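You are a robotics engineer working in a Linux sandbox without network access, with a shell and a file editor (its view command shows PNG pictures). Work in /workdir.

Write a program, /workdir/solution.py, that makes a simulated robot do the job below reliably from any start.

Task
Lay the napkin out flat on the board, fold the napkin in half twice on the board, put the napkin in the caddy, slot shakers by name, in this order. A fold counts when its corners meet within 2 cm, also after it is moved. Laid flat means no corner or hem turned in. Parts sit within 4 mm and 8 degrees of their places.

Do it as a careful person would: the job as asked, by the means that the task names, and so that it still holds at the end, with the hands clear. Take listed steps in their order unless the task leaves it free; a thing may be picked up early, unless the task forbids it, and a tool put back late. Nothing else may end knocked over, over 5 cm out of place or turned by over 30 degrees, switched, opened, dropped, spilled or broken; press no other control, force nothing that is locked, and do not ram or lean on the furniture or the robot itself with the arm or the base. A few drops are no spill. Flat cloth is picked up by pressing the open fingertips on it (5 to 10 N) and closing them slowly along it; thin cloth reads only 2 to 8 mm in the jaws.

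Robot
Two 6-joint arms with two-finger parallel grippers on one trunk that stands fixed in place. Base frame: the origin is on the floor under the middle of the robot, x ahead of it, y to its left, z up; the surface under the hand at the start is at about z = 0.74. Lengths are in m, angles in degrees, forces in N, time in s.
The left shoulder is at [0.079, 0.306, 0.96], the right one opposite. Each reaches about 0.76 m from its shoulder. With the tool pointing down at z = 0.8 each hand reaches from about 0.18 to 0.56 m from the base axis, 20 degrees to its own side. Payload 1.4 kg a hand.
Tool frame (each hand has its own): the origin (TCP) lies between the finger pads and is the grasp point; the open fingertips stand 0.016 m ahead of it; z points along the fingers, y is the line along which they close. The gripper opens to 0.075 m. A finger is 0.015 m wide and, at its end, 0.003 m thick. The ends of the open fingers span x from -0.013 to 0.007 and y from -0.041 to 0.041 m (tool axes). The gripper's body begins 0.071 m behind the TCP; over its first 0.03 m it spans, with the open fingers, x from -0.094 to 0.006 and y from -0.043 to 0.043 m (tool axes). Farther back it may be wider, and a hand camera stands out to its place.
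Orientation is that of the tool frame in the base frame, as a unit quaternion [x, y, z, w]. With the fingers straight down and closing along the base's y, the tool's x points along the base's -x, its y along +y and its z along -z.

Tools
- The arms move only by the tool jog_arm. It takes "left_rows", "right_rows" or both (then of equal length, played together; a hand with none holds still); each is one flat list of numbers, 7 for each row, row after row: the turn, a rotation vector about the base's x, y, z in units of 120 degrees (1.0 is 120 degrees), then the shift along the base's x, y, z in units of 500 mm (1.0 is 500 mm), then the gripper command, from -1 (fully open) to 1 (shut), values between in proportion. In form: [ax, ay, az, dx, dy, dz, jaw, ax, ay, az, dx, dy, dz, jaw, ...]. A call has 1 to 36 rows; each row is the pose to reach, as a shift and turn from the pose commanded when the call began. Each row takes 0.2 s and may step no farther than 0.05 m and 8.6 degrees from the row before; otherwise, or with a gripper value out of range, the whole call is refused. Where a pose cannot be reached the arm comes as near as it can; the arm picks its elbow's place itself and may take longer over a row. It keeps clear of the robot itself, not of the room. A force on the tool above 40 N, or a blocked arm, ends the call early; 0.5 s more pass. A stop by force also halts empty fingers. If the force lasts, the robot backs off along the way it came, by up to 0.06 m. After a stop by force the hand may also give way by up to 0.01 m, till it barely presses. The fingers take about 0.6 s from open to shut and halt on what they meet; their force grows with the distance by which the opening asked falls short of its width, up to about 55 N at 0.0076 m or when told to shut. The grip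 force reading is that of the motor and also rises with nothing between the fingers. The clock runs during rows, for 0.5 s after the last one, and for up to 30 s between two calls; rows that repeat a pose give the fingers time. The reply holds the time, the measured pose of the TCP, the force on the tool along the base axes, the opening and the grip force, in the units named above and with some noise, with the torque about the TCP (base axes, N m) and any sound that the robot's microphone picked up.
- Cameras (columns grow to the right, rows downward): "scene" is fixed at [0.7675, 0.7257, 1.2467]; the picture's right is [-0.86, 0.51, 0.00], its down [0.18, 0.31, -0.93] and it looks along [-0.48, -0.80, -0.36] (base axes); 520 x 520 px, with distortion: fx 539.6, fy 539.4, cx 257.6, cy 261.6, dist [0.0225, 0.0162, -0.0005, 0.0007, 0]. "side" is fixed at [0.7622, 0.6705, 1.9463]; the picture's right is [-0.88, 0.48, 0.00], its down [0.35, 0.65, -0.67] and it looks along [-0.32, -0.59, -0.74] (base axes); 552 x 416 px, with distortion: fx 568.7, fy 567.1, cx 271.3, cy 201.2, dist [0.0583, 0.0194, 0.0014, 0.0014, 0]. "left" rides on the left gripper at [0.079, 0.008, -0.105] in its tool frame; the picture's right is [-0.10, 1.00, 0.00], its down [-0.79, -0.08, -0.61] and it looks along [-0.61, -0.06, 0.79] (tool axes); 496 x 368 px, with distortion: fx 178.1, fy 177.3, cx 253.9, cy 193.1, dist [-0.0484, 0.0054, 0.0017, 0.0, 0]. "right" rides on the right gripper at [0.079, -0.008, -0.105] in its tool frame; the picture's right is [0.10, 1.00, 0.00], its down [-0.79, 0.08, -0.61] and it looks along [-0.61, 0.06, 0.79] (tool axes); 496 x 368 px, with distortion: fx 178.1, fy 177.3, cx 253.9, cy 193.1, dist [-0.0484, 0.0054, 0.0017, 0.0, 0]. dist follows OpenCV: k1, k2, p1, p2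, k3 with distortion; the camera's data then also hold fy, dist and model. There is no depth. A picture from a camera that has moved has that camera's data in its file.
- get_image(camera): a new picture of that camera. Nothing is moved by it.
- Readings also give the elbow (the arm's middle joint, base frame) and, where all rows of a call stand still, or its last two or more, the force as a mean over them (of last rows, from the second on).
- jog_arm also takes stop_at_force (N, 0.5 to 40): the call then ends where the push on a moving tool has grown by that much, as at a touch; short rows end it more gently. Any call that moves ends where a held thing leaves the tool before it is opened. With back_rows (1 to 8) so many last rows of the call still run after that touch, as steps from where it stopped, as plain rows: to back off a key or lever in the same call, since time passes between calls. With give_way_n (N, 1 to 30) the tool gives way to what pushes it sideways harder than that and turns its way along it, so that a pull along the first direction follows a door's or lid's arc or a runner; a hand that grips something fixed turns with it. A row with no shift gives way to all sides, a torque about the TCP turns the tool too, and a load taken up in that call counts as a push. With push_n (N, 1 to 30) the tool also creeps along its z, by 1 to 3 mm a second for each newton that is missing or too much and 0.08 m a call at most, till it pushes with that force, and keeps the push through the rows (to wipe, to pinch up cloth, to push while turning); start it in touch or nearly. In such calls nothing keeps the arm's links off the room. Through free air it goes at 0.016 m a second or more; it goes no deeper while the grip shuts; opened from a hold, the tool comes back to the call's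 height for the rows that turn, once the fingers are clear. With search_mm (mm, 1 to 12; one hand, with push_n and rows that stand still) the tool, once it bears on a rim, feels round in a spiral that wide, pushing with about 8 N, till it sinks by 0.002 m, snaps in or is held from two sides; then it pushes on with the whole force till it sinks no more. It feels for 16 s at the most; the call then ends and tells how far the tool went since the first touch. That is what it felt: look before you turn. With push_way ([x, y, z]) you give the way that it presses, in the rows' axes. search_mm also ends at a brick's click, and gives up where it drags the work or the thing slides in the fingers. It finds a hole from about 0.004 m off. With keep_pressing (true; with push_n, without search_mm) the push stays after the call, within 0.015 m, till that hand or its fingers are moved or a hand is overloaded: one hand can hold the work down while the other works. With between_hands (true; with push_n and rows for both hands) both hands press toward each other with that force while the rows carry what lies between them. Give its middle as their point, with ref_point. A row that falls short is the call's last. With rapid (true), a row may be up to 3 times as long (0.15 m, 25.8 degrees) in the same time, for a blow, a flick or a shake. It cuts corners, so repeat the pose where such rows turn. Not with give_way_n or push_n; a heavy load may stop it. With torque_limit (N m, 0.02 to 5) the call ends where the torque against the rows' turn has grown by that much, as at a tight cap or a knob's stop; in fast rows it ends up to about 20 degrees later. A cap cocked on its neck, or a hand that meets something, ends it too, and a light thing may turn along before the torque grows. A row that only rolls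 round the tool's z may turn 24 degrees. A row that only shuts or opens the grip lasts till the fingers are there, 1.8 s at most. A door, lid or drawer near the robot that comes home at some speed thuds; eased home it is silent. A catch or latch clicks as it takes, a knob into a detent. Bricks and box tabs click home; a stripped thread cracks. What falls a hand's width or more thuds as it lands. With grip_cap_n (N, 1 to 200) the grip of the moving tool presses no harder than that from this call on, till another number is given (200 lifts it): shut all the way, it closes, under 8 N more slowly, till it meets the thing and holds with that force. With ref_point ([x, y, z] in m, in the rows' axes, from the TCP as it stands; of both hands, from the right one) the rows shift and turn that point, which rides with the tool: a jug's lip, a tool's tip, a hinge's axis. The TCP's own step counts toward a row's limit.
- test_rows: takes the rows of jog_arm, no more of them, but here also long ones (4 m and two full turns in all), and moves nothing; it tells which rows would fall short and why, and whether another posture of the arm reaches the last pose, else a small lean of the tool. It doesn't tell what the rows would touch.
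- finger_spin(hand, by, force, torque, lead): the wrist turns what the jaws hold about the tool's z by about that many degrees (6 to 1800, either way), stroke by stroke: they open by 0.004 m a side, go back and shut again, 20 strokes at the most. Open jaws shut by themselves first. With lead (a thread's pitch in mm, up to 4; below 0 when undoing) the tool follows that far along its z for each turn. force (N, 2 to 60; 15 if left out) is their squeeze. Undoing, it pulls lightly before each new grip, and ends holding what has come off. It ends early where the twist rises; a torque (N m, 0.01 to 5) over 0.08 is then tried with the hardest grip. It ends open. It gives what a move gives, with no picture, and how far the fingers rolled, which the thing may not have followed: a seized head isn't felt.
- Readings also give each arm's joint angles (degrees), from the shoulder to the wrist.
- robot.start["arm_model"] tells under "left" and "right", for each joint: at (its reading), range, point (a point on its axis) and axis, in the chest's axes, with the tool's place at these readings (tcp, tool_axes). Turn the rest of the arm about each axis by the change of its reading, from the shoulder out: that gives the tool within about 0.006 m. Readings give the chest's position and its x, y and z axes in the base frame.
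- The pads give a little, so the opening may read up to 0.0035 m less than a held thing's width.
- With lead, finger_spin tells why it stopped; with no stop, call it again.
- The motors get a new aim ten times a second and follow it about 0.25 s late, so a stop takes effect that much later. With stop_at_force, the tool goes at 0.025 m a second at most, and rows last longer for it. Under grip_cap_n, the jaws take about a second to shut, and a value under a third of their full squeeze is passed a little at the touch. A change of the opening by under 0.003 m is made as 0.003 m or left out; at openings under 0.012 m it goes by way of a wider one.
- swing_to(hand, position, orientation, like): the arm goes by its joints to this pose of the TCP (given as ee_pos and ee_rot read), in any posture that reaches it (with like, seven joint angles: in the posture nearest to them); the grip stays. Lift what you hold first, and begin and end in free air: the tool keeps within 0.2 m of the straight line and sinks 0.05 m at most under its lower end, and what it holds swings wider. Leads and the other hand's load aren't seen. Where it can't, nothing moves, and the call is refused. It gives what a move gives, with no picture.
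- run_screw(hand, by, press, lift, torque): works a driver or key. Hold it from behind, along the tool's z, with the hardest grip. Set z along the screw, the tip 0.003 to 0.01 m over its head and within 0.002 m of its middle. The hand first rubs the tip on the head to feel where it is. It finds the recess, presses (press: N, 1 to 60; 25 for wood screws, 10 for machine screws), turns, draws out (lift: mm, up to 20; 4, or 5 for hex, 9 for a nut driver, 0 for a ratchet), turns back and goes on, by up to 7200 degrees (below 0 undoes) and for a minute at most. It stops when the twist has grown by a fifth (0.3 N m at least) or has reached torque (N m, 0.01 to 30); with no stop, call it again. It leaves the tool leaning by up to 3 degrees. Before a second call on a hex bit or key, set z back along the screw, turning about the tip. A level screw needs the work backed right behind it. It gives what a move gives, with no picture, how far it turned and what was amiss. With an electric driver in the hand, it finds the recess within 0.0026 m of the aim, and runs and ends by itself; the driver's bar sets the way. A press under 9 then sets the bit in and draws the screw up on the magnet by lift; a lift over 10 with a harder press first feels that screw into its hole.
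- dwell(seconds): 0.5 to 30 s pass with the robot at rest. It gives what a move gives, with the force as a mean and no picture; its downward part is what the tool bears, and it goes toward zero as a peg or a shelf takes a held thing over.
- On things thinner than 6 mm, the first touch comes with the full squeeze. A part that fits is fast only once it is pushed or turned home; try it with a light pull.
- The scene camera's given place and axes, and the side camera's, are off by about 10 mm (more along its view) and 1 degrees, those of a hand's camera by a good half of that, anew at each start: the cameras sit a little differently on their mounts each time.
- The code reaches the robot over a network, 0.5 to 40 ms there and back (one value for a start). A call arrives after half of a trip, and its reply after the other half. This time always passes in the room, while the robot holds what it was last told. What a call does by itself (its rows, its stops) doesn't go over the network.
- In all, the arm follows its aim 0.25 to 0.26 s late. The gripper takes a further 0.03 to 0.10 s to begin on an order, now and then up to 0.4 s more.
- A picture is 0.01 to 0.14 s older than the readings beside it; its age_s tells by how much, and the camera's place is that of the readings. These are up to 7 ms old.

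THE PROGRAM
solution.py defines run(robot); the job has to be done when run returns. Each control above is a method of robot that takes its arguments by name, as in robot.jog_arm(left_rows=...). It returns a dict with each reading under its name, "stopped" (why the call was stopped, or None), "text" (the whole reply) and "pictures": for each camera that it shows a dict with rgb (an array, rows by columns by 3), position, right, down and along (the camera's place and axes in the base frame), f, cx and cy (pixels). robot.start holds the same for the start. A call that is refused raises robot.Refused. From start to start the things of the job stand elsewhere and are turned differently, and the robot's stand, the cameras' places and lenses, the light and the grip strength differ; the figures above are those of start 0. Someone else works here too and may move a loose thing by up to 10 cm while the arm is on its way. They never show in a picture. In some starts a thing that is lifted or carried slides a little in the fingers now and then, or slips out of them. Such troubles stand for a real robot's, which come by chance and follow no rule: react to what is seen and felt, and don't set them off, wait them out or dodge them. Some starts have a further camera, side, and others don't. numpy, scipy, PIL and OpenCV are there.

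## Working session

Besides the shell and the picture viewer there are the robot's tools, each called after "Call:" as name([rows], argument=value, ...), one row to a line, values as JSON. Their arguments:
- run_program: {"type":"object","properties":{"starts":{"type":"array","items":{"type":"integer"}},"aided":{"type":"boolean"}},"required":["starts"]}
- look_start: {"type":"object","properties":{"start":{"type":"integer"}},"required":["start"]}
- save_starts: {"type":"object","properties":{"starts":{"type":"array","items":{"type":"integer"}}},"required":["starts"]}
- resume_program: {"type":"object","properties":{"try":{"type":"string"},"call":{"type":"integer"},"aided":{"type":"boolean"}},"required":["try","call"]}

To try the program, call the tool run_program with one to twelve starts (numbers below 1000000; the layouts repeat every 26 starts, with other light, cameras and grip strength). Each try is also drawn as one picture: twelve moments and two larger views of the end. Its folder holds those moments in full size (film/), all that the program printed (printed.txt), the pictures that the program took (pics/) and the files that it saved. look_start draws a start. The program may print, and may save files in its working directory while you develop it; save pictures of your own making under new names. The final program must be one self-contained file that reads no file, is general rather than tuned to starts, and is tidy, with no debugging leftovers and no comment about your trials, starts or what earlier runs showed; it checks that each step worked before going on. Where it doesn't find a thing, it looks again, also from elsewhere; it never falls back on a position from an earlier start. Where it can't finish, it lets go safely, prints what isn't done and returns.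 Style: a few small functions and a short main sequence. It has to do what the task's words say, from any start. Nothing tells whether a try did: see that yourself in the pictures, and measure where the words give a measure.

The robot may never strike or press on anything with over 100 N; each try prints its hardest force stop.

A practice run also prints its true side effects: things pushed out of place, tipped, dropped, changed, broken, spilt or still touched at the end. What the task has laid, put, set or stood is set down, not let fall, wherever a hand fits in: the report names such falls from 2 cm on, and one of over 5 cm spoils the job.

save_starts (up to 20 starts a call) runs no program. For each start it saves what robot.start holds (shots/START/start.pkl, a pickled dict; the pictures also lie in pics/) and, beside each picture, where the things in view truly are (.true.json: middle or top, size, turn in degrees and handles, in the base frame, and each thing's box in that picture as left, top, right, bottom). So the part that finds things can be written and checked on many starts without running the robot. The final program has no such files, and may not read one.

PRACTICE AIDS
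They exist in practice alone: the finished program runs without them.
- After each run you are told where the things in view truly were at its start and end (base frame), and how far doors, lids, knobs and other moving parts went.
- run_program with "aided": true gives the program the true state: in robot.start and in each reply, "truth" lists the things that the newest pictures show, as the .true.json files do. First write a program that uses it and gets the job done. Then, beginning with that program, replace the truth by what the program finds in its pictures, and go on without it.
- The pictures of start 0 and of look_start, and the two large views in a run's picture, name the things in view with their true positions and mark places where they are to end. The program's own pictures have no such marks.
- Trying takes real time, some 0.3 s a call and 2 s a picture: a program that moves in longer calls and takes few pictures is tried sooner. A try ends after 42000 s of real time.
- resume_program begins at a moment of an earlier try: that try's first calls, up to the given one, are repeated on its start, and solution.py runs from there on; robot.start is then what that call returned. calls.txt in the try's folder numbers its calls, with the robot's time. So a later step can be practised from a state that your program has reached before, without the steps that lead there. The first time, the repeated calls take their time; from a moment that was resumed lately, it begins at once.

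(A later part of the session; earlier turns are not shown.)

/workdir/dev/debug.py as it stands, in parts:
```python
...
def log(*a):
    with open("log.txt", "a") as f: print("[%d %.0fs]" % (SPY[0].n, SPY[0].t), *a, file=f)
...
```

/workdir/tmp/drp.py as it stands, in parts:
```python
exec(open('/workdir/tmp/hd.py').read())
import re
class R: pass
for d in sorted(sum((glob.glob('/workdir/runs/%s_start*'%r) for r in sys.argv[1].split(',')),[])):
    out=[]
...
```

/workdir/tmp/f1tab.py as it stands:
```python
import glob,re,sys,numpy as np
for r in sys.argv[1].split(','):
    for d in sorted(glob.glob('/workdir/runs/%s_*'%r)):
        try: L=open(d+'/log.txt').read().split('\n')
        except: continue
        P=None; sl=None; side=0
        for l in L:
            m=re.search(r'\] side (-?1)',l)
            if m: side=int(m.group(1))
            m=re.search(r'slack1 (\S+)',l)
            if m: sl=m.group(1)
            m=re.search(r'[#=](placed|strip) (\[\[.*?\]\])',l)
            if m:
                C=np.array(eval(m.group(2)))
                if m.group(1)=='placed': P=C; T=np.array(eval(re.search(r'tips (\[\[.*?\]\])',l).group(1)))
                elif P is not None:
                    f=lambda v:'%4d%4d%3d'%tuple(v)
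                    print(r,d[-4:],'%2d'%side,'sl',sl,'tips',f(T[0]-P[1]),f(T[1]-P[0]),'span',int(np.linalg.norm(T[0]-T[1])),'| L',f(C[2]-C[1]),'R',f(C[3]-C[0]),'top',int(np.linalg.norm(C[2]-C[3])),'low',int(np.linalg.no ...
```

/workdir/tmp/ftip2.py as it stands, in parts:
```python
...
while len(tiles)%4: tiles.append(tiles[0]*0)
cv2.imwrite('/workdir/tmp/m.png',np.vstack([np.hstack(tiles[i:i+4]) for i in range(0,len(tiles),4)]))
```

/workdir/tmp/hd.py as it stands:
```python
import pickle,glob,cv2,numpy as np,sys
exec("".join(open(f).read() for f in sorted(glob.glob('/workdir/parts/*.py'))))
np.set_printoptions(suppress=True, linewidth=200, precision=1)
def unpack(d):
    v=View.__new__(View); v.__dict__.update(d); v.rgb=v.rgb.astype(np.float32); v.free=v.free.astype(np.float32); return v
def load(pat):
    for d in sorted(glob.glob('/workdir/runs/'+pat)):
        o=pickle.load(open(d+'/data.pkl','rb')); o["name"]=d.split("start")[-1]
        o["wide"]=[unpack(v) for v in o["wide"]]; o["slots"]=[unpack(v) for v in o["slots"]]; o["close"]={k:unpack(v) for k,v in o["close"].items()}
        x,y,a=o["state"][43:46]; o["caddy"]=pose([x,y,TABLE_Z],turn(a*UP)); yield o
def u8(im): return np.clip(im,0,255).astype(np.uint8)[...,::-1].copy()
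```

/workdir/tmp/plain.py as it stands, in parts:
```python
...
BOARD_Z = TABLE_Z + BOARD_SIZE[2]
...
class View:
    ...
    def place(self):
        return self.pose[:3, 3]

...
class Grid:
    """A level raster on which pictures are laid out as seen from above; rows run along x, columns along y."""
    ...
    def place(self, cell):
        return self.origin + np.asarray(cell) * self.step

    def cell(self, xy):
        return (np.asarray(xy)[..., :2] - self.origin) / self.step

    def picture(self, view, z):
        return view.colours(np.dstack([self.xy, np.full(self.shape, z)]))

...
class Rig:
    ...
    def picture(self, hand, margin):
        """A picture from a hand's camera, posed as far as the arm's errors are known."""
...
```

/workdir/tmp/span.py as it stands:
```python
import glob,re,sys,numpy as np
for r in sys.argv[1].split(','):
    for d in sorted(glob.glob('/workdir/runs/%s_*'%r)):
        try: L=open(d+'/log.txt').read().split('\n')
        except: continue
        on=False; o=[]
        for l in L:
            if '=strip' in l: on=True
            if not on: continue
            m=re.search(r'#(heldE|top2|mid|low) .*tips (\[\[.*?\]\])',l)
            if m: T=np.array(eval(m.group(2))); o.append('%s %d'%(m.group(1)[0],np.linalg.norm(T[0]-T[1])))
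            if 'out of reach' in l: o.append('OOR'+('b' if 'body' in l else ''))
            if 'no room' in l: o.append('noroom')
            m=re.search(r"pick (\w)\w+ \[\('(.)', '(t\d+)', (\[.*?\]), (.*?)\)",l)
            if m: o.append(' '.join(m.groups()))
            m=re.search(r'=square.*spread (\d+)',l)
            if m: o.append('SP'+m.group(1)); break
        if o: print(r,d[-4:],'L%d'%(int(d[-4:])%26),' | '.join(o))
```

Call:
run_program(starts=[3354,3355,3356,3357,3359,3360,3363,3366,3367,3368,3373,3377], aided=true)

```text
start 3354: the program ran to its end; ended at 519 s after 424 calls; force stops 0; side effects: none; picture: runs/125_start3354/film.png
truly, at the start (base frame, m): napkin middle [0.439, -0.191, 0.775], its own corners [[0.583, -0.25, 0.775], [0.532, -0.058, 0.763], [0.321, -0.192, 0.763], [0.35, -0.325, 0.763]], 45% lying open; board top [0.41, -0.222, 0.762], turned -89.0 degrees; caddy top [0.353, -0.57, 0.746], turned -90.0 degrees; cheese shaker middle [0.553, 0.094, 0.778], turned 83.0 degrees; chili shaker middle [0.3, 0.094, 0.788], turned 155.0 degrees; basil shaker middle [0.451, 0.136, 0.788], turned 156.0 degrees; garlic shaker middle [0.352, 0.026, 0.788], turned -140.0 degrees; fennel shaker middle [0.382, 0.163, 0.788], turned 89.0 degrees; board middle [0.41, -0.222, 0.751], turned -89.0 degrees; caddy middle [0.389, -0.57, 0.755], turned -90.0 degrees; shaker stand middle [0.356, 0.102, 0.753], turned -83.0 degrees
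truly, at the end (base frame, m): napkin middle [0.351, -0.571, 0.75], its own corners [[0.349, -0.469, 0.747], [0.352, -0.488, 0.762], [0.346, -0.459, 0.753], [0.35, -0.482, 0.747]], 28% lying open; board top [0.41, -0.222, 0.762], turned -89.0 degrees; caddy top [0.353, -0.57, 0.746], turned -90.0 degrees; cheese shaker middle [0.524, -0.473, 0.784], turned -48.0 degrees; chili shaker middle [0.525, -0.522, 0.784], turned 75.0 degrees; basil shaker middle [0.526, -0.57, 0.784], turned 48.0 degrees; garlic shaker middle [0.525, -0.619, 0.784], turned 124.0 degrees; fennel shaker middle [0.525, -0.668, 0.784], turned -72.0 degrees; caddy middle [0.389, -0.57, 0.755], turned -90.0 degrees; board middle [0.41, -0.222, 0.751], turned -89.0 degrees

start 3355: the program ran to its end; ended at 678 s after 548 calls; force stops 0; side effects: none; picture: runs/125_start3355/film.png
truly, at the start (base frame, m): napkin middle [0.496, -0.012, 0.775], its own corners [[0.64, -0.062, 0.776], [0.584, 0.123, 0.763], [0.383, -0.027, 0.764], [0.418, -0.154, 0.763]], 43% lying open; board top [0.502, -0.015, 0.762], turned -91.0 degrees; caddy top [0.453, -0.37, 0.746], turned -90.0 degrees; cheese shaker middle [0.559, 0.274, 0.788], turned -91.0 degrees; chili shaker middle [0.401, 0.349, 0.788], turned -55.0 degrees; basil shaker middle [0.656, 0.322, 0.778], turned 171.0 degrees; garlic shaker middle [0.388, 0.241, 0.788], turned -71.0 degrees; fennel shaker middle [0.476, 0.354, 0.788], turned 112.0 degrees; board middle [0.502, -0.015, 0.751], turned -91.0 degrees; shaker stand middle [0.47, 0.316, 0.753], turned -91.0 degrees; caddy middle [0.489, -0.37, 0.755], turned -90.0 degrees
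truly, at the end (base frame, m): napkin middle [0.451, -0.369, 0.751], its own corners [[0.441, -0.274, 0.747], [0.425, -0.268, 0.753], [0.431, -0.25, 0.754], [0.436, -0.288, 0.748]], 28% lying open; board top [0.502, -0.015, 0.762], turned -91.0 degrees; caddy top [0.453, -0.37, 0.746], turned -90.0 degrees; cheese shaker middle [0.624, -0.273, 0.784], turned -142.0 degrees; chili shaker middle [0.625, -0.32, 0.784], turned 174.0 degrees; basil shaker middle [0.625, -0.37, 0.784], turned 46.0 degrees; garlic shaker middle [0.625, -0.418, 0.784], turned 170.0 degrees; fennel shaker middle [0.625, -0.468, 0.784], turned 0.0 degrees; caddy middle [0.489, -0.37, 0.755], turned -90.0 degrees; shaker stand middle [0.47, 0.316, 0.753], turned -91.0 degrees

start 3356: the program ran to its end; ended at 718 s after 571 calls; force stops 0; side effects: none; picture: runs/125_start3356/film.png
truly, at the start (base frame, m): napkin middle [0.481, 0.127, 0.775], its own corners [[0.637, 0.094, 0.763], [0.554, 0.27, 0.763], [0.365, 0.101, 0.765], [0.424, -0.023, 0.763]], 45% lying open; board top [0.515, 0.082, 0.762], turned -90.0 degrees; caddy top [0.453, -0.27, 0.746], turned -90.0 degrees; cheese shaker middle [0.625, 0.341, 0.788], turned 95.0 degrees; chili shaker middle [0.319, 0.401, 0.778], turned -155.0 degrees; basil shaker middle [0.598, 0.429, 0.788], turned 10.0 degrees; garlic shaker middle [0.419, 0.372, 0.788], turned -5.0 degrees; fennel shaker middle [0.486, 0.45, 0.788], turned 114.0 degrees; board middle [0.515, 0.082, 0.751], turned -90.0 degrees; caddy middle [0.489, -0.27, 0.755], turned -90.0 degrees; shaker stand middle [0.518, 0.405, 0.753], turned -88.0 degrees
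truly, at the end (base frame, m): napkin middle [0.453, -0.262, 0.75], its own corners [[0.474, -0.149, 0.754], [0.437, -0.166, 0.749], [0.443, -0.176, 0.748], [0.482, -0.148, 0.748]], 27% lying open; board top [0.515, 0.082, 0.762], turned -90.0 degrees; caddy top [0.453, -0.27, 0.746], turned -90.0 degrees; cheese shaker middle [0.625, -0.173, 0.784], turned 18.0 degrees; chili shaker middle [0.623, -0.222, 0.784], turned 118.0 degrees; basil shaker middle [0.625, -0.271, 0.784], turned -86.0 degrees; garlic shaker middle [0.634, -0.32, 0.794], turned -121.0 degrees; fennel shaker middle [0.623, -0.369, 0.784], turned -19.0 degrees; shaker stand middle [0.518, 0.405, 0.753], turned -88.0 degrees; caddy middle [0.489, -0.27, 0.755], turned -90.0 degrees

start 3357: the program ran to its end; ended at 656 s after 520 calls; force stops 0; side effects: none; picture: runs/125_start3357/film.png
truly, at the start (base frame, m): napkin middle [0.457, -0.03, 0.777], its own corners [[0.617, -0.03, 0.776], [0.494, 0.124, 0.763], [0.33, -0.081, 0.767], [0.425, -0.174, 0.763]], 41% lying open; board top [0.463, -0.058, 0.762], turned -92.0 degrees; caddy top [0.403, -0.42, 0.746], turned -90.0 degrees; cheese shaker middle [0.551, 0.263, 0.788], turned -9.0 degrees; chili shaker middle [0.356, 0.306, 0.788], turned -79.0 degrees; basil shaker middle [0.509, 0.315, 0.788], turned 32.0 degrees; garlic shaker middle [0.33, 0.196, 0.788], turned 52.0 degrees; fennel shaker middle [0.422, 0.328, 0.788], turned -25.0 degrees; board middle [0.463, -0.058, 0.751], turned -92.0 degrees; shaker stand middle [0.432, 0.283, 0.753], turned -79.0 degrees; caddy middle [0.439, -0.42, 0.755], turned -90.0 degrees
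truly, at the end (base frame, m): napkin middle [0.411, -0.434, 0.751], its own corners [[0.445, -0.335, 0.747], [0.438, -0.337, 0.753], [0.446, -0.331, 0.752], [0.443, -0.34, 0.748]], 26% lying open; board top [0.463, -0.058, 0.762], turned -92.0 degrees; caddy top [0.403, -0.42, 0.746], turned -90.0 degrees; cheese shaker middle [0.575, -0.323, 0.784], turned -155.0 degrees; chili shaker middle [0.576, -0.371, 0.784], turned 124.0 degrees; basil shaker middle [0.576, -0.42, 0.784], turned -114.0 degrees; garlic shaker middle [0.575, -0.468, 0.784], turned -73.0 degrees; fennel shaker middle [0.575, -0.518, 0.784], turned -160.0 degrees; caddy middle [0.439, -0.42, 0.755], turned -90.0 degrees; shaker stand middle [0.432, 0.283, 0.753], turned -79.0 degrees

start 3359: the program ran to its end; ended at 664 s after 530 calls; force stops 0; side effects: none; picture: runs/125_start3359/film.png
truly, at the start (base frame, m): napkin middle [0.366, 0.384, 0.776], its own corners [[0.508, 0.328, 0.775], [0.465, 0.517, 0.763], [0.239, 0.374, 0.763], [0.28, 0.25, 0.763]], 43% lying open; board top [0.359, 0.344, 0.762], turned -87.0 degrees; caddy top [0.303, -0.02, 0.746], turned -90.0 degrees; cheese shaker middle [0.437, 0.629, 0.788], turned -135.0 degrees; chili shaker middle [0.246, 0.72, 0.788], turned -86.0 degrees; basil shaker middle [0.443, 0.71, 0.788], turned 69.0 degrees; garlic shaker middle [0.234, 0.647, 0.788], turned -176.0 degrees; fennel shaker middle [0.312, 0.719, 0.788], turned 149.0 degrees; caddy middle [0.339, -0.02, 0.755], turned -90.0 degrees; board middle [0.359, 0.344, 0.751], turned -87.0 degrees; shaker stand middle [0.344, 0.686, 0.753], turned -86.0 degrees
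truly, at the end (base frame, m): napkin middle [0.297, -0.027, 0.75], its own corners [[0.337, 0.072, 0.749], [0.326, 0.068, 0.748], [0.326, 0.065, 0.751], [0.304, 0.003, 0.749]], 26% lying open; board top [0.359, 0.344, 0.762], turned -87.0 degrees; caddy top [0.303, -0.02, 0.746], turned -90.0 degrees; cheese shaker middle [0.475, 0.076, 0.784], turned 125.0 degrees; chili shaker middle [0.474, 0.028, 0.784], turned 146.0 degrees; basil shaker middle [0.475, -0.021, 0.784], turned -32.0 degrees; garlic shaker middle [0.475, -0.071, 0.784], turned 65.0 degrees; fennel shaker middle [0.474, -0.119, 0.784], turned -10.0 degrees; board middle [0.359, 0.344, 0.751], turned -87.0 degrees; shaker stand middle [0.344, 0.686, 0.753], turned -86.0 degrees

start 3360: the program ran to its end; ended at 557 s after 459 calls; force stops 0; side effects: none; picture: runs/125_start3360/film.png
truly, at the start (base frame, m): napkin middle [0.531, -0.107, 0.776], its own corners [[0.679, -0.158, 0.776], [0.619, 0.028, 0.763], [0.41, -0.118, 0.763], [0.447, -0.243, 0.763]], 44% lying open; board top [0.514, -0.116, 0.762], turned -89.0 degrees; caddy top [0.453, -0.47, 0.746], turned -90.0 degrees; cheese shaker middle [0.52, 0.219, 0.788], turned 86.0 degrees; chili shaker middle [0.365, 0.276, 0.788], turned -92.0 degrees; basil shaker middle [0.622, 0.268, 0.778], turned 176.0 degrees; garlic shaker middle [0.371, 0.168, 0.788], turned 78.0 degrees; fennel shaker middle [0.433, 0.244, 0.788], turned -12.0 degrees; board middle [0.514, -0.116, 0.751], turned -89.0 degrees; shaker stand middle [0.459, 0.234, 0.753], turned -92.0 degrees; caddy middle [0.489, -0.47, 0.755], turned -90.0 degrees
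truly, at the end (base frame, m): napkin middle [0.458, -0.482, 0.751], its own corners [[0.434, -0.377, 0.747], [0.463, -0.402, 0.754], [0.465, -0.366, 0.753], [0.433, -0.388, 0.752]], 27% lying open; board top [0.514, -0.116, 0.762], turned -89.0 degrees; caddy top [0.453, -0.47, 0.746], turned -90.0 degrees; cheese shaker middle [0.626, -0.373, 0.784], turned -14.0 degrees; chili shaker middle [0.626, -0.421, 0.784], turned 142.0 degrees; basil shaker middle [0.626, -0.47, 0.784], turned 61.0 degrees; garlic shaker middle [0.625, -0.52, 0.784], turned -25.0 degrees; fennel shaker middle [0.625, -0.569, 0.784], turned -118.0 degrees; caddy middle [0.489, -0.47, 0.755], turned -90.0 degrees; shaker stand middle [0.459, 0.234, 0.753], turned -92.0 degrees

start 3363: the program ran to its end; ended at 655 s after 539 calls; force stops 0; side effects: none; picture: runs/125_start3363/film.png
truly, at the start (base frame, m): napkin middle [0.436, 0.174, 0.776], its own corners [[0.573, 0.097, 0.774], [0.563, 0.211, 0.793], [0.315, 0.196, 0.763], [0.329, 0.057, 0.763]], 40% lying open; board top [0.441, 0.137, 0.762], turned -90.0 degrees; caddy top [0.403, -0.22, 0.746], turned -90.0 degrees; cheese shaker middle [0.464, 0.389, 0.788], turned -164.0 degrees; chili shaker middle [0.338, 0.529, 0.788], turned 32.0 degrees; basil shaker middle [0.505, 0.513, 0.788], turned -115.0 degrees; garlic shaker middle [0.311, 0.392, 0.788], turned -165.0 degrees; fennel shaker middle [0.425, 0.504, 0.788], turned -175.0 degrees; board middle [0.441, 0.137, 0.751], turned -90.0 degrees; shaker stand middle [0.405, 0.459, 0.753], turned -91.0 degrees; caddy middle [0.439, -0.22, 0.755], turned -90.0 degrees
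truly, at the end (base frame, m): napkin middle [0.393, -0.234, 0.75], its own corners [[0.397, -0.128, 0.757], [0.389, -0.132, 0.75], [0.383, -0.142, 0.748], [0.407, -0.122, 0.75]], 26% lying open; board top [0.441, 0.137, 0.762], turned -90.0 degrees; caddy top [0.403, -0.22, 0.746], turned -90.0 degrees; cheese shaker middle [0.575, -0.123, 0.784], turned 131.0 degrees; chili shaker middle [0.576, -0.172, 0.784], turned -50.0 degrees; basil shaker middle [0.575, -0.22, 0.784], turned 171.0 degrees; garlic shaker middle [0.575, -0.269, 0.784], turned 134.0 degrees; fennel shaker middle [0.576, -0.318, 0.784], turned 23.0 degrees; shaker stand middle [0.405, 0.459, 0.753], turned -91.0 degrees; caddy middle [0.439, -0.22, 0.755], turned -90.0 degrees

start 3366: the program ran to its end; ended at 734 s after 557 calls; force stops 0; side effects: none; picture: runs/125_start3366/film.png
truly, at the start (base frame, m): napkin middle [0.54, -0.223, 0.775], its own corners [[0.684, -0.269, 0.776], [0.621, -0.086, 0.763], [0.422, -0.236, 0.763], [0.463, -0.364, 0.763]], 44% lying open; board top [0.509, -0.205, 0.762], turned -90.0 degrees; caddy top [0.453, -0.57, 0.746], turned -90.0 degrees; cheese shaker middle [0.634, 0.085, 0.788], turned 60.0 degrees; chili shaker middle [0.331, 0.137, 0.778], turned -65.0 degrees; basil shaker middle [0.643, 0.159, 0.788], turned -4.0 degrees; garlic shaker middle [0.459, 0.07, 0.788], turned 27.0 degrees; fennel shaker middle [0.48, 0.173, 0.788], turned 136.0 degrees; board middle [0.509, -0.205, 0.751], turned -90.0 degrees; shaker stand middle [0.537, 0.142, 0.753], turned -86.0 degrees
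truly, at the end (base frame, m): napkin middle [0.463, -0.581, 0.75], its own corners [[0.448, -0.473, 0.747], [0.444, -0.498, 0.758], [0.447, -0.476, 0.754], [0.446, -0.48, 0.748]], 26% lying open; board top [0.509, -0.205, 0.762], turned -90.0 degrees; caddy top [0.452, -0.57, 0.746], turned -90.0 degrees; cheese shaker middle [0.623, -0.472, 0.784], turned -51.0 degrees; chili shaker middle [0.624, -0.522, 0.784], turned -141.0 degrees; basil shaker middle [0.623, -0.57, 0.784], turned -137.0 degrees; garlic shaker middle [0.624, -0.619, 0.784], turned -75.0 degrees; fennel shaker middle [0.623, -0.668, 0.784], turned 38.0 degrees; caddy middle [0.488, -0.57, 0.755], turned -90.0 degrees

start 3367: the program ran to its end; ended at 731 s after 579 calls; force stops 0; side effects: none; picture: runs/125_start3367/film.png
truly, at the start (base frame, m): napkin middle [0.485, -0.249, 0.775], its own corners [[0.631, -0.287, 0.775], [0.559, -0.107, 0.763], [0.364, -0.266, 0.763], [0.414, -0.396, 0.763]], 45% lying open; board top [0.44, -0.26, 0.762], turned -90.0 degrees; caddy top [0.403, -0.62, 0.746], turned -90.0 degrees; cheese shaker middle [0.613, 0.032, 0.778], turned -3.0 degrees; chili shaker middle [0.294, 0.038, 0.788], turned -175.0 degrees; basil shaker middle [0.501, 0.108, 0.788], turned -110.0 degrees; garlic shaker middle [0.396, 0.016, 0.788], turned -109.0 degrees; fennel shaker middle [0.419, 0.124, 0.788], turned -2.0 degrees; board middle [0.44, -0.26, 0.751], turned -90.0 degrees; shaker stand middle [0.421, 0.095, 0.753], turned -81.0 degrees
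truly, at the end (base frame, m): napkin middle [0.408, -0.64, 0.753], its own corners [[0.351, -0.537, 0.747], [0.463, -0.657, 0.755], [0.468, -0.668, 0.75], [0.365, -0.53, 0.747]], 24% lying open; board top [0.44, -0.26, 0.762], turned -90.0 degrees; caddy top [0.402, -0.62, 0.746], turned -90.0 degrees; cheese shaker middle [0.573, -0.522, 0.784], turned -115.0 degrees; chili shaker middle [0.573, -0.571, 0.784], turned 85.0 degrees; basil shaker middle [0.575, -0.621, 0.784], turned 143.0 degrees; garlic shaker middle [0.574, -0.67, 0.784], turned 172.0 degrees; fennel shaker middle [0.573, -0.718, 0.784], turned -115.0 degrees; caddy middle [0.439, -0.62, 0.755], turned -90.0 degrees; board middle [0.44, -0.26, 0.751], turned -90.0 degrees

start 3368: the program ran to its end; ended at 648 s after 538 calls; force stops 0; side effects: none; picture: runs/125_start3368/film.png
truly, at the start (base frame, m): napkin middle [0.396, 0.222, 0.775], its own corners [[0.543, 0.163, 0.776], [0.493, 0.351, 0.763], [0.271, 0.222, 0.763], [0.297, 0.1, 0.763]], 44% lying open; board top [0.402, 0.197, 0.762], turned -89.0 degrees; caddy top [0.353, -0.17, 0.746], turned -90.0 degrees; cheese shaker middle [0.458, 0.459, 0.788], turned -66.0 degrees; chili shaker middle [0.266, 0.518, 0.788], turned 17.0 degrees; basil shaker middle [0.473, 0.543, 0.788], turned -91.0 degrees; garlic shaker middle [0.326, 0.467, 0.788], turned -91.0 degrees; fennel shaker middle [0.407, 0.574, 0.788], turned -41.0 degrees; board middle [0.402, 0.197, 0.751], turned -89.0 degrees; caddy middle [0.389, -0.17, 0.755], turned -90.0 degrees; shaker stand middle [0.397, 0.505, 0.753], turned -91.0 degrees
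truly, at the end (base frame, m): napkin middle [0.349, -0.178, 0.75], its own corners [[0.372, -0.07, 0.76], [0.373, -0.085, 0.749], [0.365, -0.09, 0.751], [0.391, -0.075, 0.747]], 27% lying open; caddy top [0.353, -0.17, 0.746], turned -90.0 degrees; cheese shaker middle [0.525, -0.073, 0.784], turned -118.0 degrees; chili shaker middle [0.525, -0.121, 0.784], turned -51.0 degrees; basil shaker middle [0.525, -0.169, 0.784], turned -148.0 degrees; garlic shaker middle [0.525, -0.218, 0.784], turned -141.0 degrees; fennel shaker middle [0.526, -0.267, 0.784], turned 138.0 degrees; shaker stand middle [0.397, 0.505, 0.753], turned -91.0 degrees; board middle [0.402, 0.197, 0.751], turned -89.0 degrees; caddy middle [0.389, -0.17, 0.755], turned -90.0 degrees

start 3373: the program ran to its end; ended at 669 s after 548 calls; force stops 0; side effects: none; picture: runs/125_start3373/film.png
truly, at the start (base frame, m): napkin middle [0.456, 0.025, 0.775], its own corners [[0.607, 0.0, 0.776], [0.532, 0.173, 0.763], [0.348, -0.003, 0.763], [0.396, -0.126, 0.763]], 46% lying open; board top [0.459, 0.045, 0.762], turned -90.0 degrees; caddy top [0.403, -0.32, 0.746], turned -90.0 degrees; cheese shaker middle [0.514, 0.318, 0.788], turned 32.0 degrees; chili shaker middle [0.306, 0.413, 0.788], turned -118.0 degrees; basil shaker middle [0.612, 0.428, 0.778], turned -118.0 degrees; garlic shaker middle [0.324, 0.344, 0.788], turned -110.0 degrees; fennel shaker middle [0.406, 0.372, 0.788], turned 66.0 degrees; board middle [0.459, 0.045, 0.751], turned -90.0 degrees; shaker stand middle [0.423, 0.379, 0.753], turned -82.0 degrees; caddy middle [0.439, -0.32, 0.755], turned -90.0 degrees
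truly, at the end (base frame, m): napkin middle [0.384, -0.321, 0.752], its own corners [[0.412, -0.22, 0.76], [0.367, -0.225, 0.747], [0.364, -0.228, 0.748], [0.412, -0.22, 0.754]], 25% lying open; board top [0.459, 0.045, 0.762], turned -90.0 degrees; caddy top [0.403, -0.32, 0.746], turned -90.0 degrees; cheese shaker middle [0.575, -0.223, 0.784], turned -3.0 degrees; chili shaker middle [0.575, -0.272, 0.784], turned 145.0 degrees; basil shaker middle [0.575, -0.319, 0.784], turned 115.0 degrees; garlic shaker middle [0.575, -0.368, 0.784], turned 98.0 degrees; fennel shaker middle [0.575, -0.417, 0.784], turned -61.0 degrees; shaker stand middle [0.423, 0.379, 0.753], turned -82.0 degrees; caddy middle [0.439, -0.32, 0.755], turned -90.0 degrees

start 3377: the program ran to its end; ended at 500 s after 399 calls; force stops 0; side effects: none; picture: runs/125_start3377/film.png
truly, at the start (base frame, m): napkin middle [0.338, -0.255, 0.775], its own corners [[0.468, -0.34, 0.776], [0.452, -0.145, 0.763], [0.223, -0.241, 0.763], [0.226, -0.37, 0.763]], 43% lying open; board top [0.346, -0.262, 0.762], turned -90.0 degrees; caddy top [0.303, -0.62, 0.746], turned -90.0 degrees; cheese shaker middle [0.412, 0.017, 0.788], turned 111.0 degrees; chili shaker middle [0.247, 0.064, 0.788], turned -58.0 degrees; basil shaker middle [0.423, 0.079, 0.788], turned -49.0 degrees; garlic shaker middle [0.302, 0.03, 0.788], turned -96.0 degrees; fennel shaker middle [0.365, 0.115, 0.788], turned 113.0 degrees; shaker stand middle [0.376, 0.062, 0.753], turned -96.0 degrees; board middle [0.346, -0.262, 0.751], turned -90.0 degrees; caddy middle [0.339, -0.62, 0.755], turned -90.0 degrees
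truly, at the end (base frame, m): napkin middle [0.302, -0.634, 0.751], its own corners [[0.261, -0.525, 0.747], [0.321, -0.569, 0.758], [0.319, -0.538, 0.76], [0.278, -0.532, 0.75]], 27% lying open; board top [0.346, -0.262, 0.762], turned -90.0 degrees; caddy top [0.303, -0.62, 0.746], turned -90.0 degrees; cheese shaker middle [0.412, 0.017, 0.788], turned 111.0 degrees; chili shaker middle [0.247, 0.064, 0.788], turned -58.0 degrees; basil shaker middle [0.423, 0.079, 0.788], turned -49.0 degrees; garlic shaker middle [0.302, 0.03, 0.788], turned -96.0 degrees; fennel shaker middle [0.365, 0.115, 0.788], turned 113.0 degrees; board middle [0.346, -0.262, 0.751], turned -90.0 degrees; caddy middle [0.339, -0.62, 0.755], turned -90.0 degrees
```

```bash
cd /workdir; for d in runs/125_*; do echo -n "${d: -4} "; grep -h mounts $d/log.txt | cut -d' ' -f3-; done; python3 tmp/f1tab.py 125; python3 tmp/f2tab.py 125; python3 tmp/span.py 125; grep -E "=(square|swivelled|caddy|end)|UNFIN|Error|TROUBLE|made room" runs/125_*/log.txt | sed -E 's/runs.125_start//; s/.log.txt//; s/\[\[.*pairs//' | cut -c1-150
```

```text
3354 mounts [ 1.926 -0.241 11.549] [-0.285  0.462  0.167] [2.871 2.382 7.425] [-0.611 -0.293 -0.116]
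3355 mounts [ 4.563  0.314 -1.008] [-0.369  0.293  0.11 ] [ 1.979 -2.277 12.076] [-0.148 -0.267 -0.124]
3356 mounts [-4.103  2.25   4.719] [ 0.313 -0.184 -0.336] [ 2.636  3.019 -0.531] [ 0.941 -0.439  0.959]
3357 mounts [ 1.033  6.231 -8.367] [ 0.812 -0.011 -0.26 ] [-2.274 -2.129  9.871] [0.769 0.461 0.496]
3359 mounts [12.045  5.14  11.108] [0.307 0.577 0.008] [-7.918  4.191 17.738] [ 0.168 -0.797 -0.194]
3360 mounts [-4.154  2.235 11.374] [-0.542 -0.106  0.057] [ 5.204 -1.484 17.705] [-0.009  0.287  0.408]
3363 mounts [ 2.617  1.535 -2.99 ] [-0.275  0.204  0.384] [  2.826  -3.033 -11.738] [-0.077 -0.166 -0.421]
3366 mounts [-2.385 -0.619 -7.435] [ 0.048 -0.324  0.151] [-2.1    1.242  0.944] [-0.268 -0.136  0.13 ]
3367 mounts [-0.71   3.629 -1.293] [-0.04  -0.109 -0.249] [ 0.079  1.024 -4.434] [0.2   0.401 0.47 ]
3368 mounts [ 4.085  1.508 -0.504] [0.228 0.143 0.123] [-1.034  4.97  -9.397] [-0.033 -0.022  0.172]
3373 mounts [-3.41   4.755  3.579] [ 0.01   0.188 -0.061] [ 0.387 -5.832  7.579] [0.581 0.005 0.094]
3377 mounts [2.308 0.145 3.894] [-0.333 -0.296 -0.124] [-1.845 -3.876 23.592] [-0.072  0.1   -0.352]
125 3354 -1 sl 8 tips   21 -23  7   25  14 12 span 280 | L    6  -7  5 R   20   4  6 top 305 low 317 | mvL  -11  13 mvR   -8 -12 C1    4  -3 C0   -3  -2
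125 3355 -1 sl 7 tips   24 -23 11   18  15 10 span 282 | L    3 -13  1 R   21   2  2 top 301 low 317 | mvL  -16   5 mvR   -1 -15 C1    5  -5 C0   -4  -2
125 3356  1 sl 15 tips   24 -18 12   30  21 11 span 275 | L    9  -1  1 R   13   7  2 top 313 low 321 | mvL  -10  16 mvR  -18 -22 C1    5  -1 C0   -1  -8
125 3357 -1 sl 8 tips   24 -24 11   13  17 11 span 279 | L    2  -8  3 R   14   2  9 top 308 low 318 | mvL  -16  12 mvR   -4 -17 C1    6  -4 C0   -5  -2
125 3359  1 sl 5 tips   20 -10 12    8  23 10 span 285 | L    8   0 12 R    3  10  1 top 307 low 317 | mvL   -7   7 mvR  -10 -15 C1    5  -3 C0   -5  -2
125 3360 -1 sl 9 tips   25 -23 12   18  16 11 span 278 | L    5  -5  3 R   17   4  8 top 309 low 319 | mvL  -13  16 mvR   -7 -15 C1    7  -2 C0   -6  -3
125 3363  1 sl 6 tips   27 -16 11   14  18 11 span 285 | L    5 -11  3 R    8   6  2 top 304 low 321 | mvL  -17   3 mvR   -9 -15 C1    5  -2 C0   -3  -3
125 3366 -1 sl 9 tips   25 -22  9   12  12 12 span 279 | L    1 -25  1 R    9   3  1 top 290 low 319 | mvL  -32   7 mvR   -8  -7 C1   -8  10 C0   -5   2
125 3367 -1 sl 13 tips   26 -25 12    5  16 11 span 275 | L    6  -8  2 R   -1   8  0 top 300 low 315 | mvL  -15  13 mvR   -9 -13 C1    5  -4 C0   -3  -5
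125 3368  1 sl 9 tips   16 -19 11   25  16  9 span 283 | L    2 -11  8 R   10   4  5 top 304 low 319 | mvL   -8   7 mvR  -19 -13 C1    6  -1 C0   -4  -1
125 3373  1 sl 11 tips   18 -18 11   13  19 11 span 279 | L   -1  -3  0 R    1   8  2 top 304 low 315 | mvL  -11  12 mvR  -16 -13 C1    8  -3 C0   -4  -2
125 3377 -1 sl 16 tips   33 -25  5    8  23 10 span 273 | L   18 -21  1 R    4  12  1 top 288 low 320 | mvL  -11   3 mvR  -10 -12 C1    4  -1 C0   -6  -1
125 3354 -1 base   20   4  6 flipend    6  -7  5 | held    6  -2  9 low   -4 -10  6 | fin base    5  12  0 in-out  -11 -26 -2 out   11  21 15 sp 28
125 3355 -1 base   19   1  2 flipend   -8  -8 -2 | held   -9  -9 11 low  -14  11  9 | fin base   15  -4  1 in-out   -3   7 18 out   10  -3 11 sp 30
125 3356  1 base    9   1  1 flipend   13  -7  2 | held    3   2 16 low   -7  -6 13 | fin base    9  -1  1 in-out    5   4 -7 out   -4  -3 13 sp 17
125 3357 -1 base   14   2  9 flipend    2  -8  3 | held   -4  -3 12 low  -11   4  9 | fin base    6   1  1 in-out  -12   1  0 out   10  -2  7 sp 12
125 3360 -1 base   17   4  8 flipend    5  -5  3 | held    7   5 13 low   -4  -9 12 | fin base   11   3  6 in-out  -33 -14 -3 out   16  38  8 sp 42
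125 3363  1 base    5  11  3 flipend    8  -6  2 | held   -4  -4  6 low   -7   8  4 | fin base    8  10  0 in-out   -5 -10  5 out   10   0 16 sp 29
125 3366 -1 base    9   3  1 flipend    0 -25  1 | held   -9  -8 13 low  -16   4 10 | fin base    6   3  2 in-out  -23  -7 -2 out   24   9 12 sp 28
125 3368  1 base    2  11  8 flipend   10  -4  5 | held   -2  -3  6 low   -7   3  4 | fin base    2   7  1 in-out   -2  -2 -8 out   -6   3  8 sp 11
125 3373  1 base   -1   3  0 flipend    0  -5  1 | held    1   0 -4 low    0   2 -4 | fin base   -1   5  0 in-out   -4   0 -7 out   26 -36 18 sp 52
125 3377 -1 base   -3  19  1 flipend    7  -6 -6 | held   -2  -3 -3 low   -3   2 -2 | fin base   -8  17  1 in-out  -23 -22 -1 out  -10  76 14 sp 77
-1 6 base x mean 5.8 sd 7.1 [ 6.32  0.32 -0.49 -0.47  0.09] res 2.1
-1 6 base y mean 5.3 sd 7.0 [-21.65   0.89   1.8    0.6   -0.47] res 1.6
-1 6 in-out x mean -17.5 sd 9.9 [-27.21   0.71   0.84  -1.38   0.11] res 7.1
-1 6 in-out y mean -10.2 sd 11.8 [56.05 -2.52 -3.58 -1.48  1.19] res 0.2
125 3354 L0 T r t9 [-7, 1] 0.0027 | T l t18 [3, -3] 0.0021 | h 113 | t 120 | m 123 | l 123 | SP28
125 3355 L1 T r t9 [-7, 4] 0.0015 | T r t9 [-9, 2] 0.0022 | T r t9 [-6, 6] 0.0025 | T l t3 [1, 4] 0.0022 | h 101 | noroom | noroom | t 118 | m 115 | l 117 | SP30
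125 3356 L2 T l t9 [-1, -5] 0.0024 | T r t15 [8, -4] 0.0048 | h 118 | t 118 | m 117 | l 118 | SP17
125 3357 L3 T r t3 [-6, 6] 0.0022 | T l t4 [4, 2] 0.0022 | h 112 | t 120 | m 120 | l 119 | SP12
125 3359 L5 T l t3 [-3, 0] 0.0021 | OORb | OOR | T r t36 [8, -8] 0.0021 | h 97 | noroom | t 116 | m 113 | noroom | noroom | noroom | OORb | OORb | OORb | OORb | T l t2 [-2, -3] 0.0021
125 3360 L6 T r t3 [-3, 1] 0.0016 | T l t18 [1, 3] 0.0016 | h 111 | t 118 | m 111 | l 113 | SP41
125 3363 L9 T l t3 [-3, -7] 0.0019 | T r t9 [6, -3] 0.0022 | h 97 | t 121 | m 113 | l 115 | SP29
125 3366 L12 T r t9 [-6, 1] 0.0026 | OORb | T l t27 [2, 8] 0.0017 | h 102 | t 115 | m 116 | l 115 | SP28
125 3367 L13 T r t9 [-10, 2] 0.0022 | T r t9 [-6, 1] 0.003 | T l t18 [4, -4] 0.0022 | h 104 | t 114 | m 113 | l 112 | T r t2 [-1, -2] 0.0025
125 3368 L14 T l t3 [-5, -2] 0.002 | T r t9 [8, 0] 0.0015 | h 115 | t 124 | m 120 | l 121 | SP11
125 3373 L19 T l t7 [-3, -6] 0.0018 | T l t7 [-5, -5] 0.0026 | T r t3 [1, -3] 0.0021 | h 92 | noroom | t 113 | m 101 | l 105 | OOR | OOR | OOR | OOR | OORb | OORb | SP52
125 3377 L23 T r t9 [-5, 1] 0.0018 | T r t9 [-3, -2] 0.0025 | OORb | T l t18 [0, 4] 0.0018 | h 111 | t 122 | m 126 | OORb | l 126 | SP78
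3354:[181 219s] =square  [[0, 5, -13], [6, 9, 15]] spread 28 open 0.28 top 21
3354:[194 241s] =swivelled  [[5, -4, -13], [6, -9, 14]] spread 30 open 0.29 top 19
3354:[213 267s] =caddy  [[2, -10, -6], [2, -6, 15]] spread 30 open 0.28 top 11
3354:[424 518s] =end  [[3, -11, -6], [2, -6, 15]] spread 30 open 0.28 top 11
3355:[259 332s] =square  [[-15, 4, -1], [3, -7, -18]] spread 30 open 0.27 top 30
3355:[271 352s] =swivelled  [[-2, 15, -1], [-3, -4, -17]] spread 30 open 0.26 top 30
3355:[289 378s] =caddy  [[5, 14, -1], [-6, -18, 0]] spread 38 open 0.29 top 16
3355:[548 678s] =end  [[5, 14, -1], [-6, -18, -1]] spread 38 open 0.28 top 16
3356:[188 248s] =square  [[-5, 4, 7], [-9, -1, -1]] spread 17 open 0.25 top 28
3356:[202 266s] =swivelled  [[0, 7, 5], [-6, 6, -1]] spread 27 open 0.27 top 25
3356:[221 302s] =caddy  [[-8, -1, 6], [-6, 10, 1]] spread 48 open 0.27 top 12
3356:[568 713s] UNFINISHED shakers not in their slots: garlic
3356:[571 718s] =end  [[-8, 0, 6], [-6, 10, 1]] spread 48 open 0.27 top 12
3357:[237 312s] =square  [[2, 1, -7], [4, -3, 6]] spread 12 open 0.27 top 26
3357:[252 335s] =swivelled  [[2, -3, -7], [-2, -4, 6]] spread 12 open 0.27 top 17
3357:[268 364s] =caddy  [[-1, -4, -5], [-5, 3, 5]] spread 10 open 0.26 top 21
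3357:[520 656s] =end  [[-1, -4, -5], [-5, 3, 5]] spread 10 open 0.26 top 21
3359:[201 259s] made room 39
3359:[232 294s] TROUBLE the napkin was lost while it was being folded
3359:[263 346s] =caddy  [[10, 3, 1], [25, 62, 2]] spread 76 open 0.26 top 15
3359:[530 664s] =end  [[11, 4, 1], [24, 61, 2]] spread 76 open 0.26 top 15
3360:[167 213s] =square  [[-11, -3, -6], [33, 14, 3]] spread 41 open 0.28 top 26
3360:[180 233s] =swivelled  [[-4, 12, -6], [17, -33, 3]] spread 41 open 0.28 top 26
3360:[197 257s] =caddy  [[1, 11, -5], [-2, -36, 1]] spread 38 open 0.27 top 13
3360:[459 557s] =end  [[1, 11, -5], [-2, -36, 1]] spread 38 open 0.27 top 13
3363:[236 298s] =square  [[5, -10, -5], [-8, 10, 0]] spread 29 open 0.25 top 36
3363:[248 314s] =swivelled  [[-3, -12, -4], [0, 13, -1]] spread 28 open 0.24 top 35
3363:[267 343s] =caddy  [[-10, -6, 7], [6, 11, 2]] spread 31 open 0.26 top 17
3363:[539 655s] =end  [[-10, -6, 7], [6, 10, 2]] spread 31 open 0.26 top 17
3366:[179 218s] =square  [[-6, -3, -2], [23, 7, 2]] spread 28 open 0.26 top 27
3366:[192 238s] =swivelled  [[-1, 1, -8], [3, -18, 10]] spread 27 open 0.26 top 18
3366:[215 274s] =caddy  [[0, 3, -7], [-3, -17, 10]] spread 27 open 0.26 top 22
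3366:[554 729s] UNFINISHED shakers not in their slots: garlic, fennel
3366:[557 734s] =end  [[1, 3, -7], [-2, -18, 10]] spread 27 open 0.26 top 22
3367:[266 343s] TROUBLE the lower half of the napkin is not to be seen
3367:[292 388s] =swivelled  [[-13, -8, 0], [-6, 10, 4]] spread 181 open 0.25 top 35
3367:[316 426s] =caddy  [[-14, -7, 0], [-5, 11, 5]] spread 175 open 0.24 top 15
3367:[579 731s] =end  [[-14, -7, 0], [-4, 11, 5]] spread 175 open 0.24 top 15
3368:[240 295s] =square  [[2, -2, 8], [-2, 7, -1]] spread 11 open 0.26 top 24
3368:[264 332s] =caddy  [[-19, 5, 13], [8, 5, -2]] spread 30 open 0.27 top 11
3368:[538 648s] =end  [[-19, 5, 13], [8, 5, -2]] spread 30 open 0.27 top 11
3373:[260 316s] =square  [[4, 0, 7], [1, 5, 0]] spread 52 open 0.25 top 35
3373:[279 348s] =caddy  [[0, 0, 6], [2, 3, -1]] spread 50 open 0.25 top 19
3373:[548 669s] =end  [[0, 0, 6], [3, 3, -1]] spread 50 open 0.25 top 19
3377:[360 444s] =square  [[8, -17, -1], [23, 22, 1]] spread 78 open 0.28 top 31
3377:[375 467s] =swivelled  [[-19, 6, -1], [0, -33, 1]] spread 78 open 0.28 top 28
```

```bash
cd /workdir; cat > tmp/corner.py <<'E'
exec(open('/workdir/tmp/hd.py').read())
import re
tiles=[]
for d in sorted(sum((glob.glob('/workdir/runs/%s_start*'%r) for r in sys.argv[1].split(',')),[])):
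    fs=sorted(glob.glob(d+'/k*_square.pkl'))
    if not fs: continue
    o=pickle.load(open(fs[0],'rb')); C=o['C']; V=[unpack(v) for v in o['views']]
    side=1 if o['state'][41]>0.02 else -1; order=[0,3,2,1] if side==-1 else [1,2,3,0]
    if max(np.linalg.norm(a-b) for a in C for b in C)>0.09: continue
    mid=C[order[0]]+[0.025,-side*0.025,0]
    g=Grid(mid,(0.12,0.12),0.0005); v=V[0]
    im=np.clip(g.picture(v,BOARD_Z+0.008)[0]*1.2,0,255).astype(np.uint8)[...,::-1].copy()
    for k,col in zip(order,((255,0,0),(255,255,0),(0,255,0),(0,255,255))):
        c=C[k]; c=v.place+(c-v.place)*(BOARD_Z+0.008-v.place[2])/(c[2]-v.place[2]); cv2.circle(im,tuple(int(x) for x in g.cell(c)[::-1]),3,col,-1)
    im=np.ascontiguousarray(im[::-1,::-1]); cv2.putText(im,d[-4:]+' z%d,%d'%tuple((C[order[2:],2]-BOARD_Z)*1000),(3,14),0,0.5,(0,0,0),2); tiles.append(im)
while len(tiles)%7: tiles.append(tiles[0]*0)
cv2.imwrite('/workdir/tmp/m.png',np.vstack([np.hstack(tiles[i:i+7]) for i in range(0,len(tiles),7)]))
E
python3 tmp/corner.py 123,124,125; cat > tmp/stg.py <<'E'
import glob,re,sys,numpy as np
for r in sys.argv[1].split(','):
    for d in sorted(glob.glob('/workdir/runs/%s_*'%r)):
        L=open(d+'/log.txt').read().split('\n'); side=int(re.search(r'side (-?1)','\n'.join(L)).group(1)); o=[0,3,2,1] if side==-1 else [1,2,3,0]; M=np.array([1,-side,1]); on=False; out=[]
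        for l in L:
            if '#freeE' in l: on=True; out=[]
            m=re.search(r'[#=](downA|pinned|smoothed|square) (\[\[.*?\]\])',l)
            if not(on and m): continue
            C=np.array(eval(m.group(2))); t=re.search(r'tips (\[\[.*?\]\])',l); f=lambda v:'%4d%4d%3d'%tuple(v*M)
            if m.group(1)=='downA': B=C[o[0]]*[1,1,0]
            out.append(m.group(1)[0]+(' tip'+f(np.array(eval(t.group(1)))[int(side<0)]-B) if m.group(1)=='pinned' else '')+' i'+f(C[o[2]]-B)+' o'+f(C[o[3]]-B)+(' b'+f(C[o[0]]-B)[:8]+f(C[o[1]]-B)[:8] if m.group(1)=='square' else ''))
            if m.group(1)=='square': print(d[-4:],'%2d'%side,' | '.join(out[1:])); break
E
python3 tmp/stg.py 123,124,125
```

```text
3302 -1 p tip  10  22  4 i  11  22  6 o  10  23  8 | s i   1  21  5 o   8  21  5 | s i  -4  18  6 o   0  20 10 b   4   6  22   8
3303 -1 p tip  19  12  9 i  20  16  5 o  25  29  3 | s i  21  22 15 o  33  35  2 | s i   9  15 18 o  26  31 13 b   3   3   3  14
3304  1 p tip  19  15 10 i  19  20 10 o  21  17  8 | s i  15  25 14 o  21  15 18 | s i  -4  -7 10 o  -9 -11 14 b  -1   0  -2  10
3306 -1 p tip  15  23  6 i  11  26  2 o  16  25 15 | s i  14  32  2 o  14  25 14 | s i   9  23  8 o   6  17 19 b   0   6   9  16
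3311  1 p tip  22  14  6 i  27  10 21 o  23  14 16 | s i  16   8 22 o  21  12 21 | s i   9   2 18 o  13   9 24 b   4   6  10  13
3314 -1 p tip  38 -19  7 i  11 -27 13 o  40 -17  8 | s i  11 -28  3 o  41 -16 13 | s i  13 -28 12 o  31 -19 14 b   3   3  27  -7
3317 -1 p tip  11  21  7 i  19  17 15 o  18  26  3 | s i   9   6 13 o  24  33  2 | s i   0  -1  3 o  17  26 15 b   3   5  21  12
3321  1 p tip  35  16 28 i  46   2 28 o  43   6 28 | s i  37 -26  6 o  30  -6 16 | s i  37 -26  6 o  30  -7 16 b   0   0  11  28
3328 -1 p tip  31  17  6 i  21  27 21 o  33  15  8 | s i  20  34 16 o  33  17  6 | s i  -1 -11 18 o  23   6 13 b   2   2  17   0
3329 -1 p tip  18  16  8 i  19  20 14 o  22  16  3 | s i   5   4 16 o  26  19 13 | s i  -5   2 11 o  19  16 17 b   2   2   4   7
3331 -1 p tip  25  17  5 i  29  14  5 o  26  17  6 | s i  37  -3 20 o  31  17 11 | s i  38 -18 15 o  30  14 23 b   5   6  -8  20
3332 -1 p tip  15  25 10 i  13  26 11 o  14  25 11 | s i   3  16 17 o  16  27  8 | s i  -2   7 12 o   7  19 10 b   1   2  12   6
3333  1 p tip  22  18  5 i 100  74  2 o  22  18 11 | s i 105  78  2 o  27  23  9 | s i 105  78  2 o  13  12 13 b   4   8   1  16
3334 -1 p tip  20  66  7 i 199  59 10 o  14  71 12 | s i 200  55 10 o  17  79 11 | s i 200  55 10 o  -2  57  8 b   0   6   7  19
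3335 -1 p tip  23  13 21 i  27   1 30 o  22  11 24 | s i   2 -11 13 o  13   0 15 | s i   2 -11 13 o  13   0 15 b   0   0  13   4
3337  1 p tip  28  15  7 i  28  19 22 o  27  19 11 | s i  23  13 25 o  31  19 13 | s i   4   4  9 o   6  20 19 b   3   3   9  10
3340 -1 p tip  40  15 25 i  34  20 31 o  46  11 26 | s i  18   4 13 o  34  10 20 | s i  18   5 12 o  33   7 18 b   1   1  20   0
3341 -1 p tip   9  24  6 i  95  86  2 o  19  29  2 | s i  95  87  2 o  22  35  2 | s i  95  87  2 o  15  30 12 b   0   2  31   4
3342  1 p tip  22  21 10 i  22  23 18 o  23  22 13 | s i   4  15 12 o  18  19 19 | s i   1   3 11 o   2  -1 16 b   1   2   5   9
3350 -1 p tip  27  16  9 i  30  15  6 o  28  16  8 | s i  13   1 28 o  22  17 11 | s i   1  -8 21 o  17  10 14 b   2   2   9  10
3354 -1 p tip   9  20  7 i  15  18  9 o  16  25  3 | s i  11   6 16 o  20  31  2 | s i   2  -3 14 o  13  23 16 b   2   2   7  14
3355 -1 p tip  18   8 13 i  15  20 36 o  22   8 20 | s i  19  13 22 o  15   3  8 | s i   9   7 30 o  12   0 12 b   2   3  17  -1
3356  1 p tip  17  13  8 i  23  11 20 o  21  14  4 | s i  12   7  8 o  15  16 13 | s i   6   7  7 o   1   3 14 b   5   6  14   5
3357 -1 p tip  20   8  6 i  13  17 15 o  20   8  9 | s i  13  11 12 o  22  11  7 | s i   2   7  8 o  14   6  8 b   4   8  10   9
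3360 -1 p tip  23  46  6 i  31  40 21 o  26  47  9 | s i  15  30 31 o  27  51  7 | s i -13  31  6 o  20  45  9 b   4   7  15  10
3363  1 p tip  24   8 14 i  24  15 30 o  28   7 22 | s i  13   2 16 o  18   3  4 | s i   5  -8 22 o  10   2 17 b   0   2   8  12
3366 -1 p tip  31  14  8 i  27  20 24 o  35  12  8 | s i   9   7 13 o  35  12 11 | s i   4   5 10 o  27  12 12 b   3   3   9   6
3368  1 p tip  21  19  7 i  23  20 22 o  27  15 15 | s i  25  19 22 o  31  19 14 | s i  -2   8  1 o   0  10  9 b   6   7   8  14
3373  1 p tip  42   2 30 i  37  -3 39 o  36  -5 43 | s i  22 -36 12 o  26 -36 19 | s i  22 -36 12 o  26 -36 19 b   0   0  -1   5
3377 -1 p tip  -1  90  7 i  -1  93 11 o   3  92 12 | s i -10  77 32 o   6  96 14 | s i -32  57 14 o  -9  79 15 b   1   3  -7  20
```

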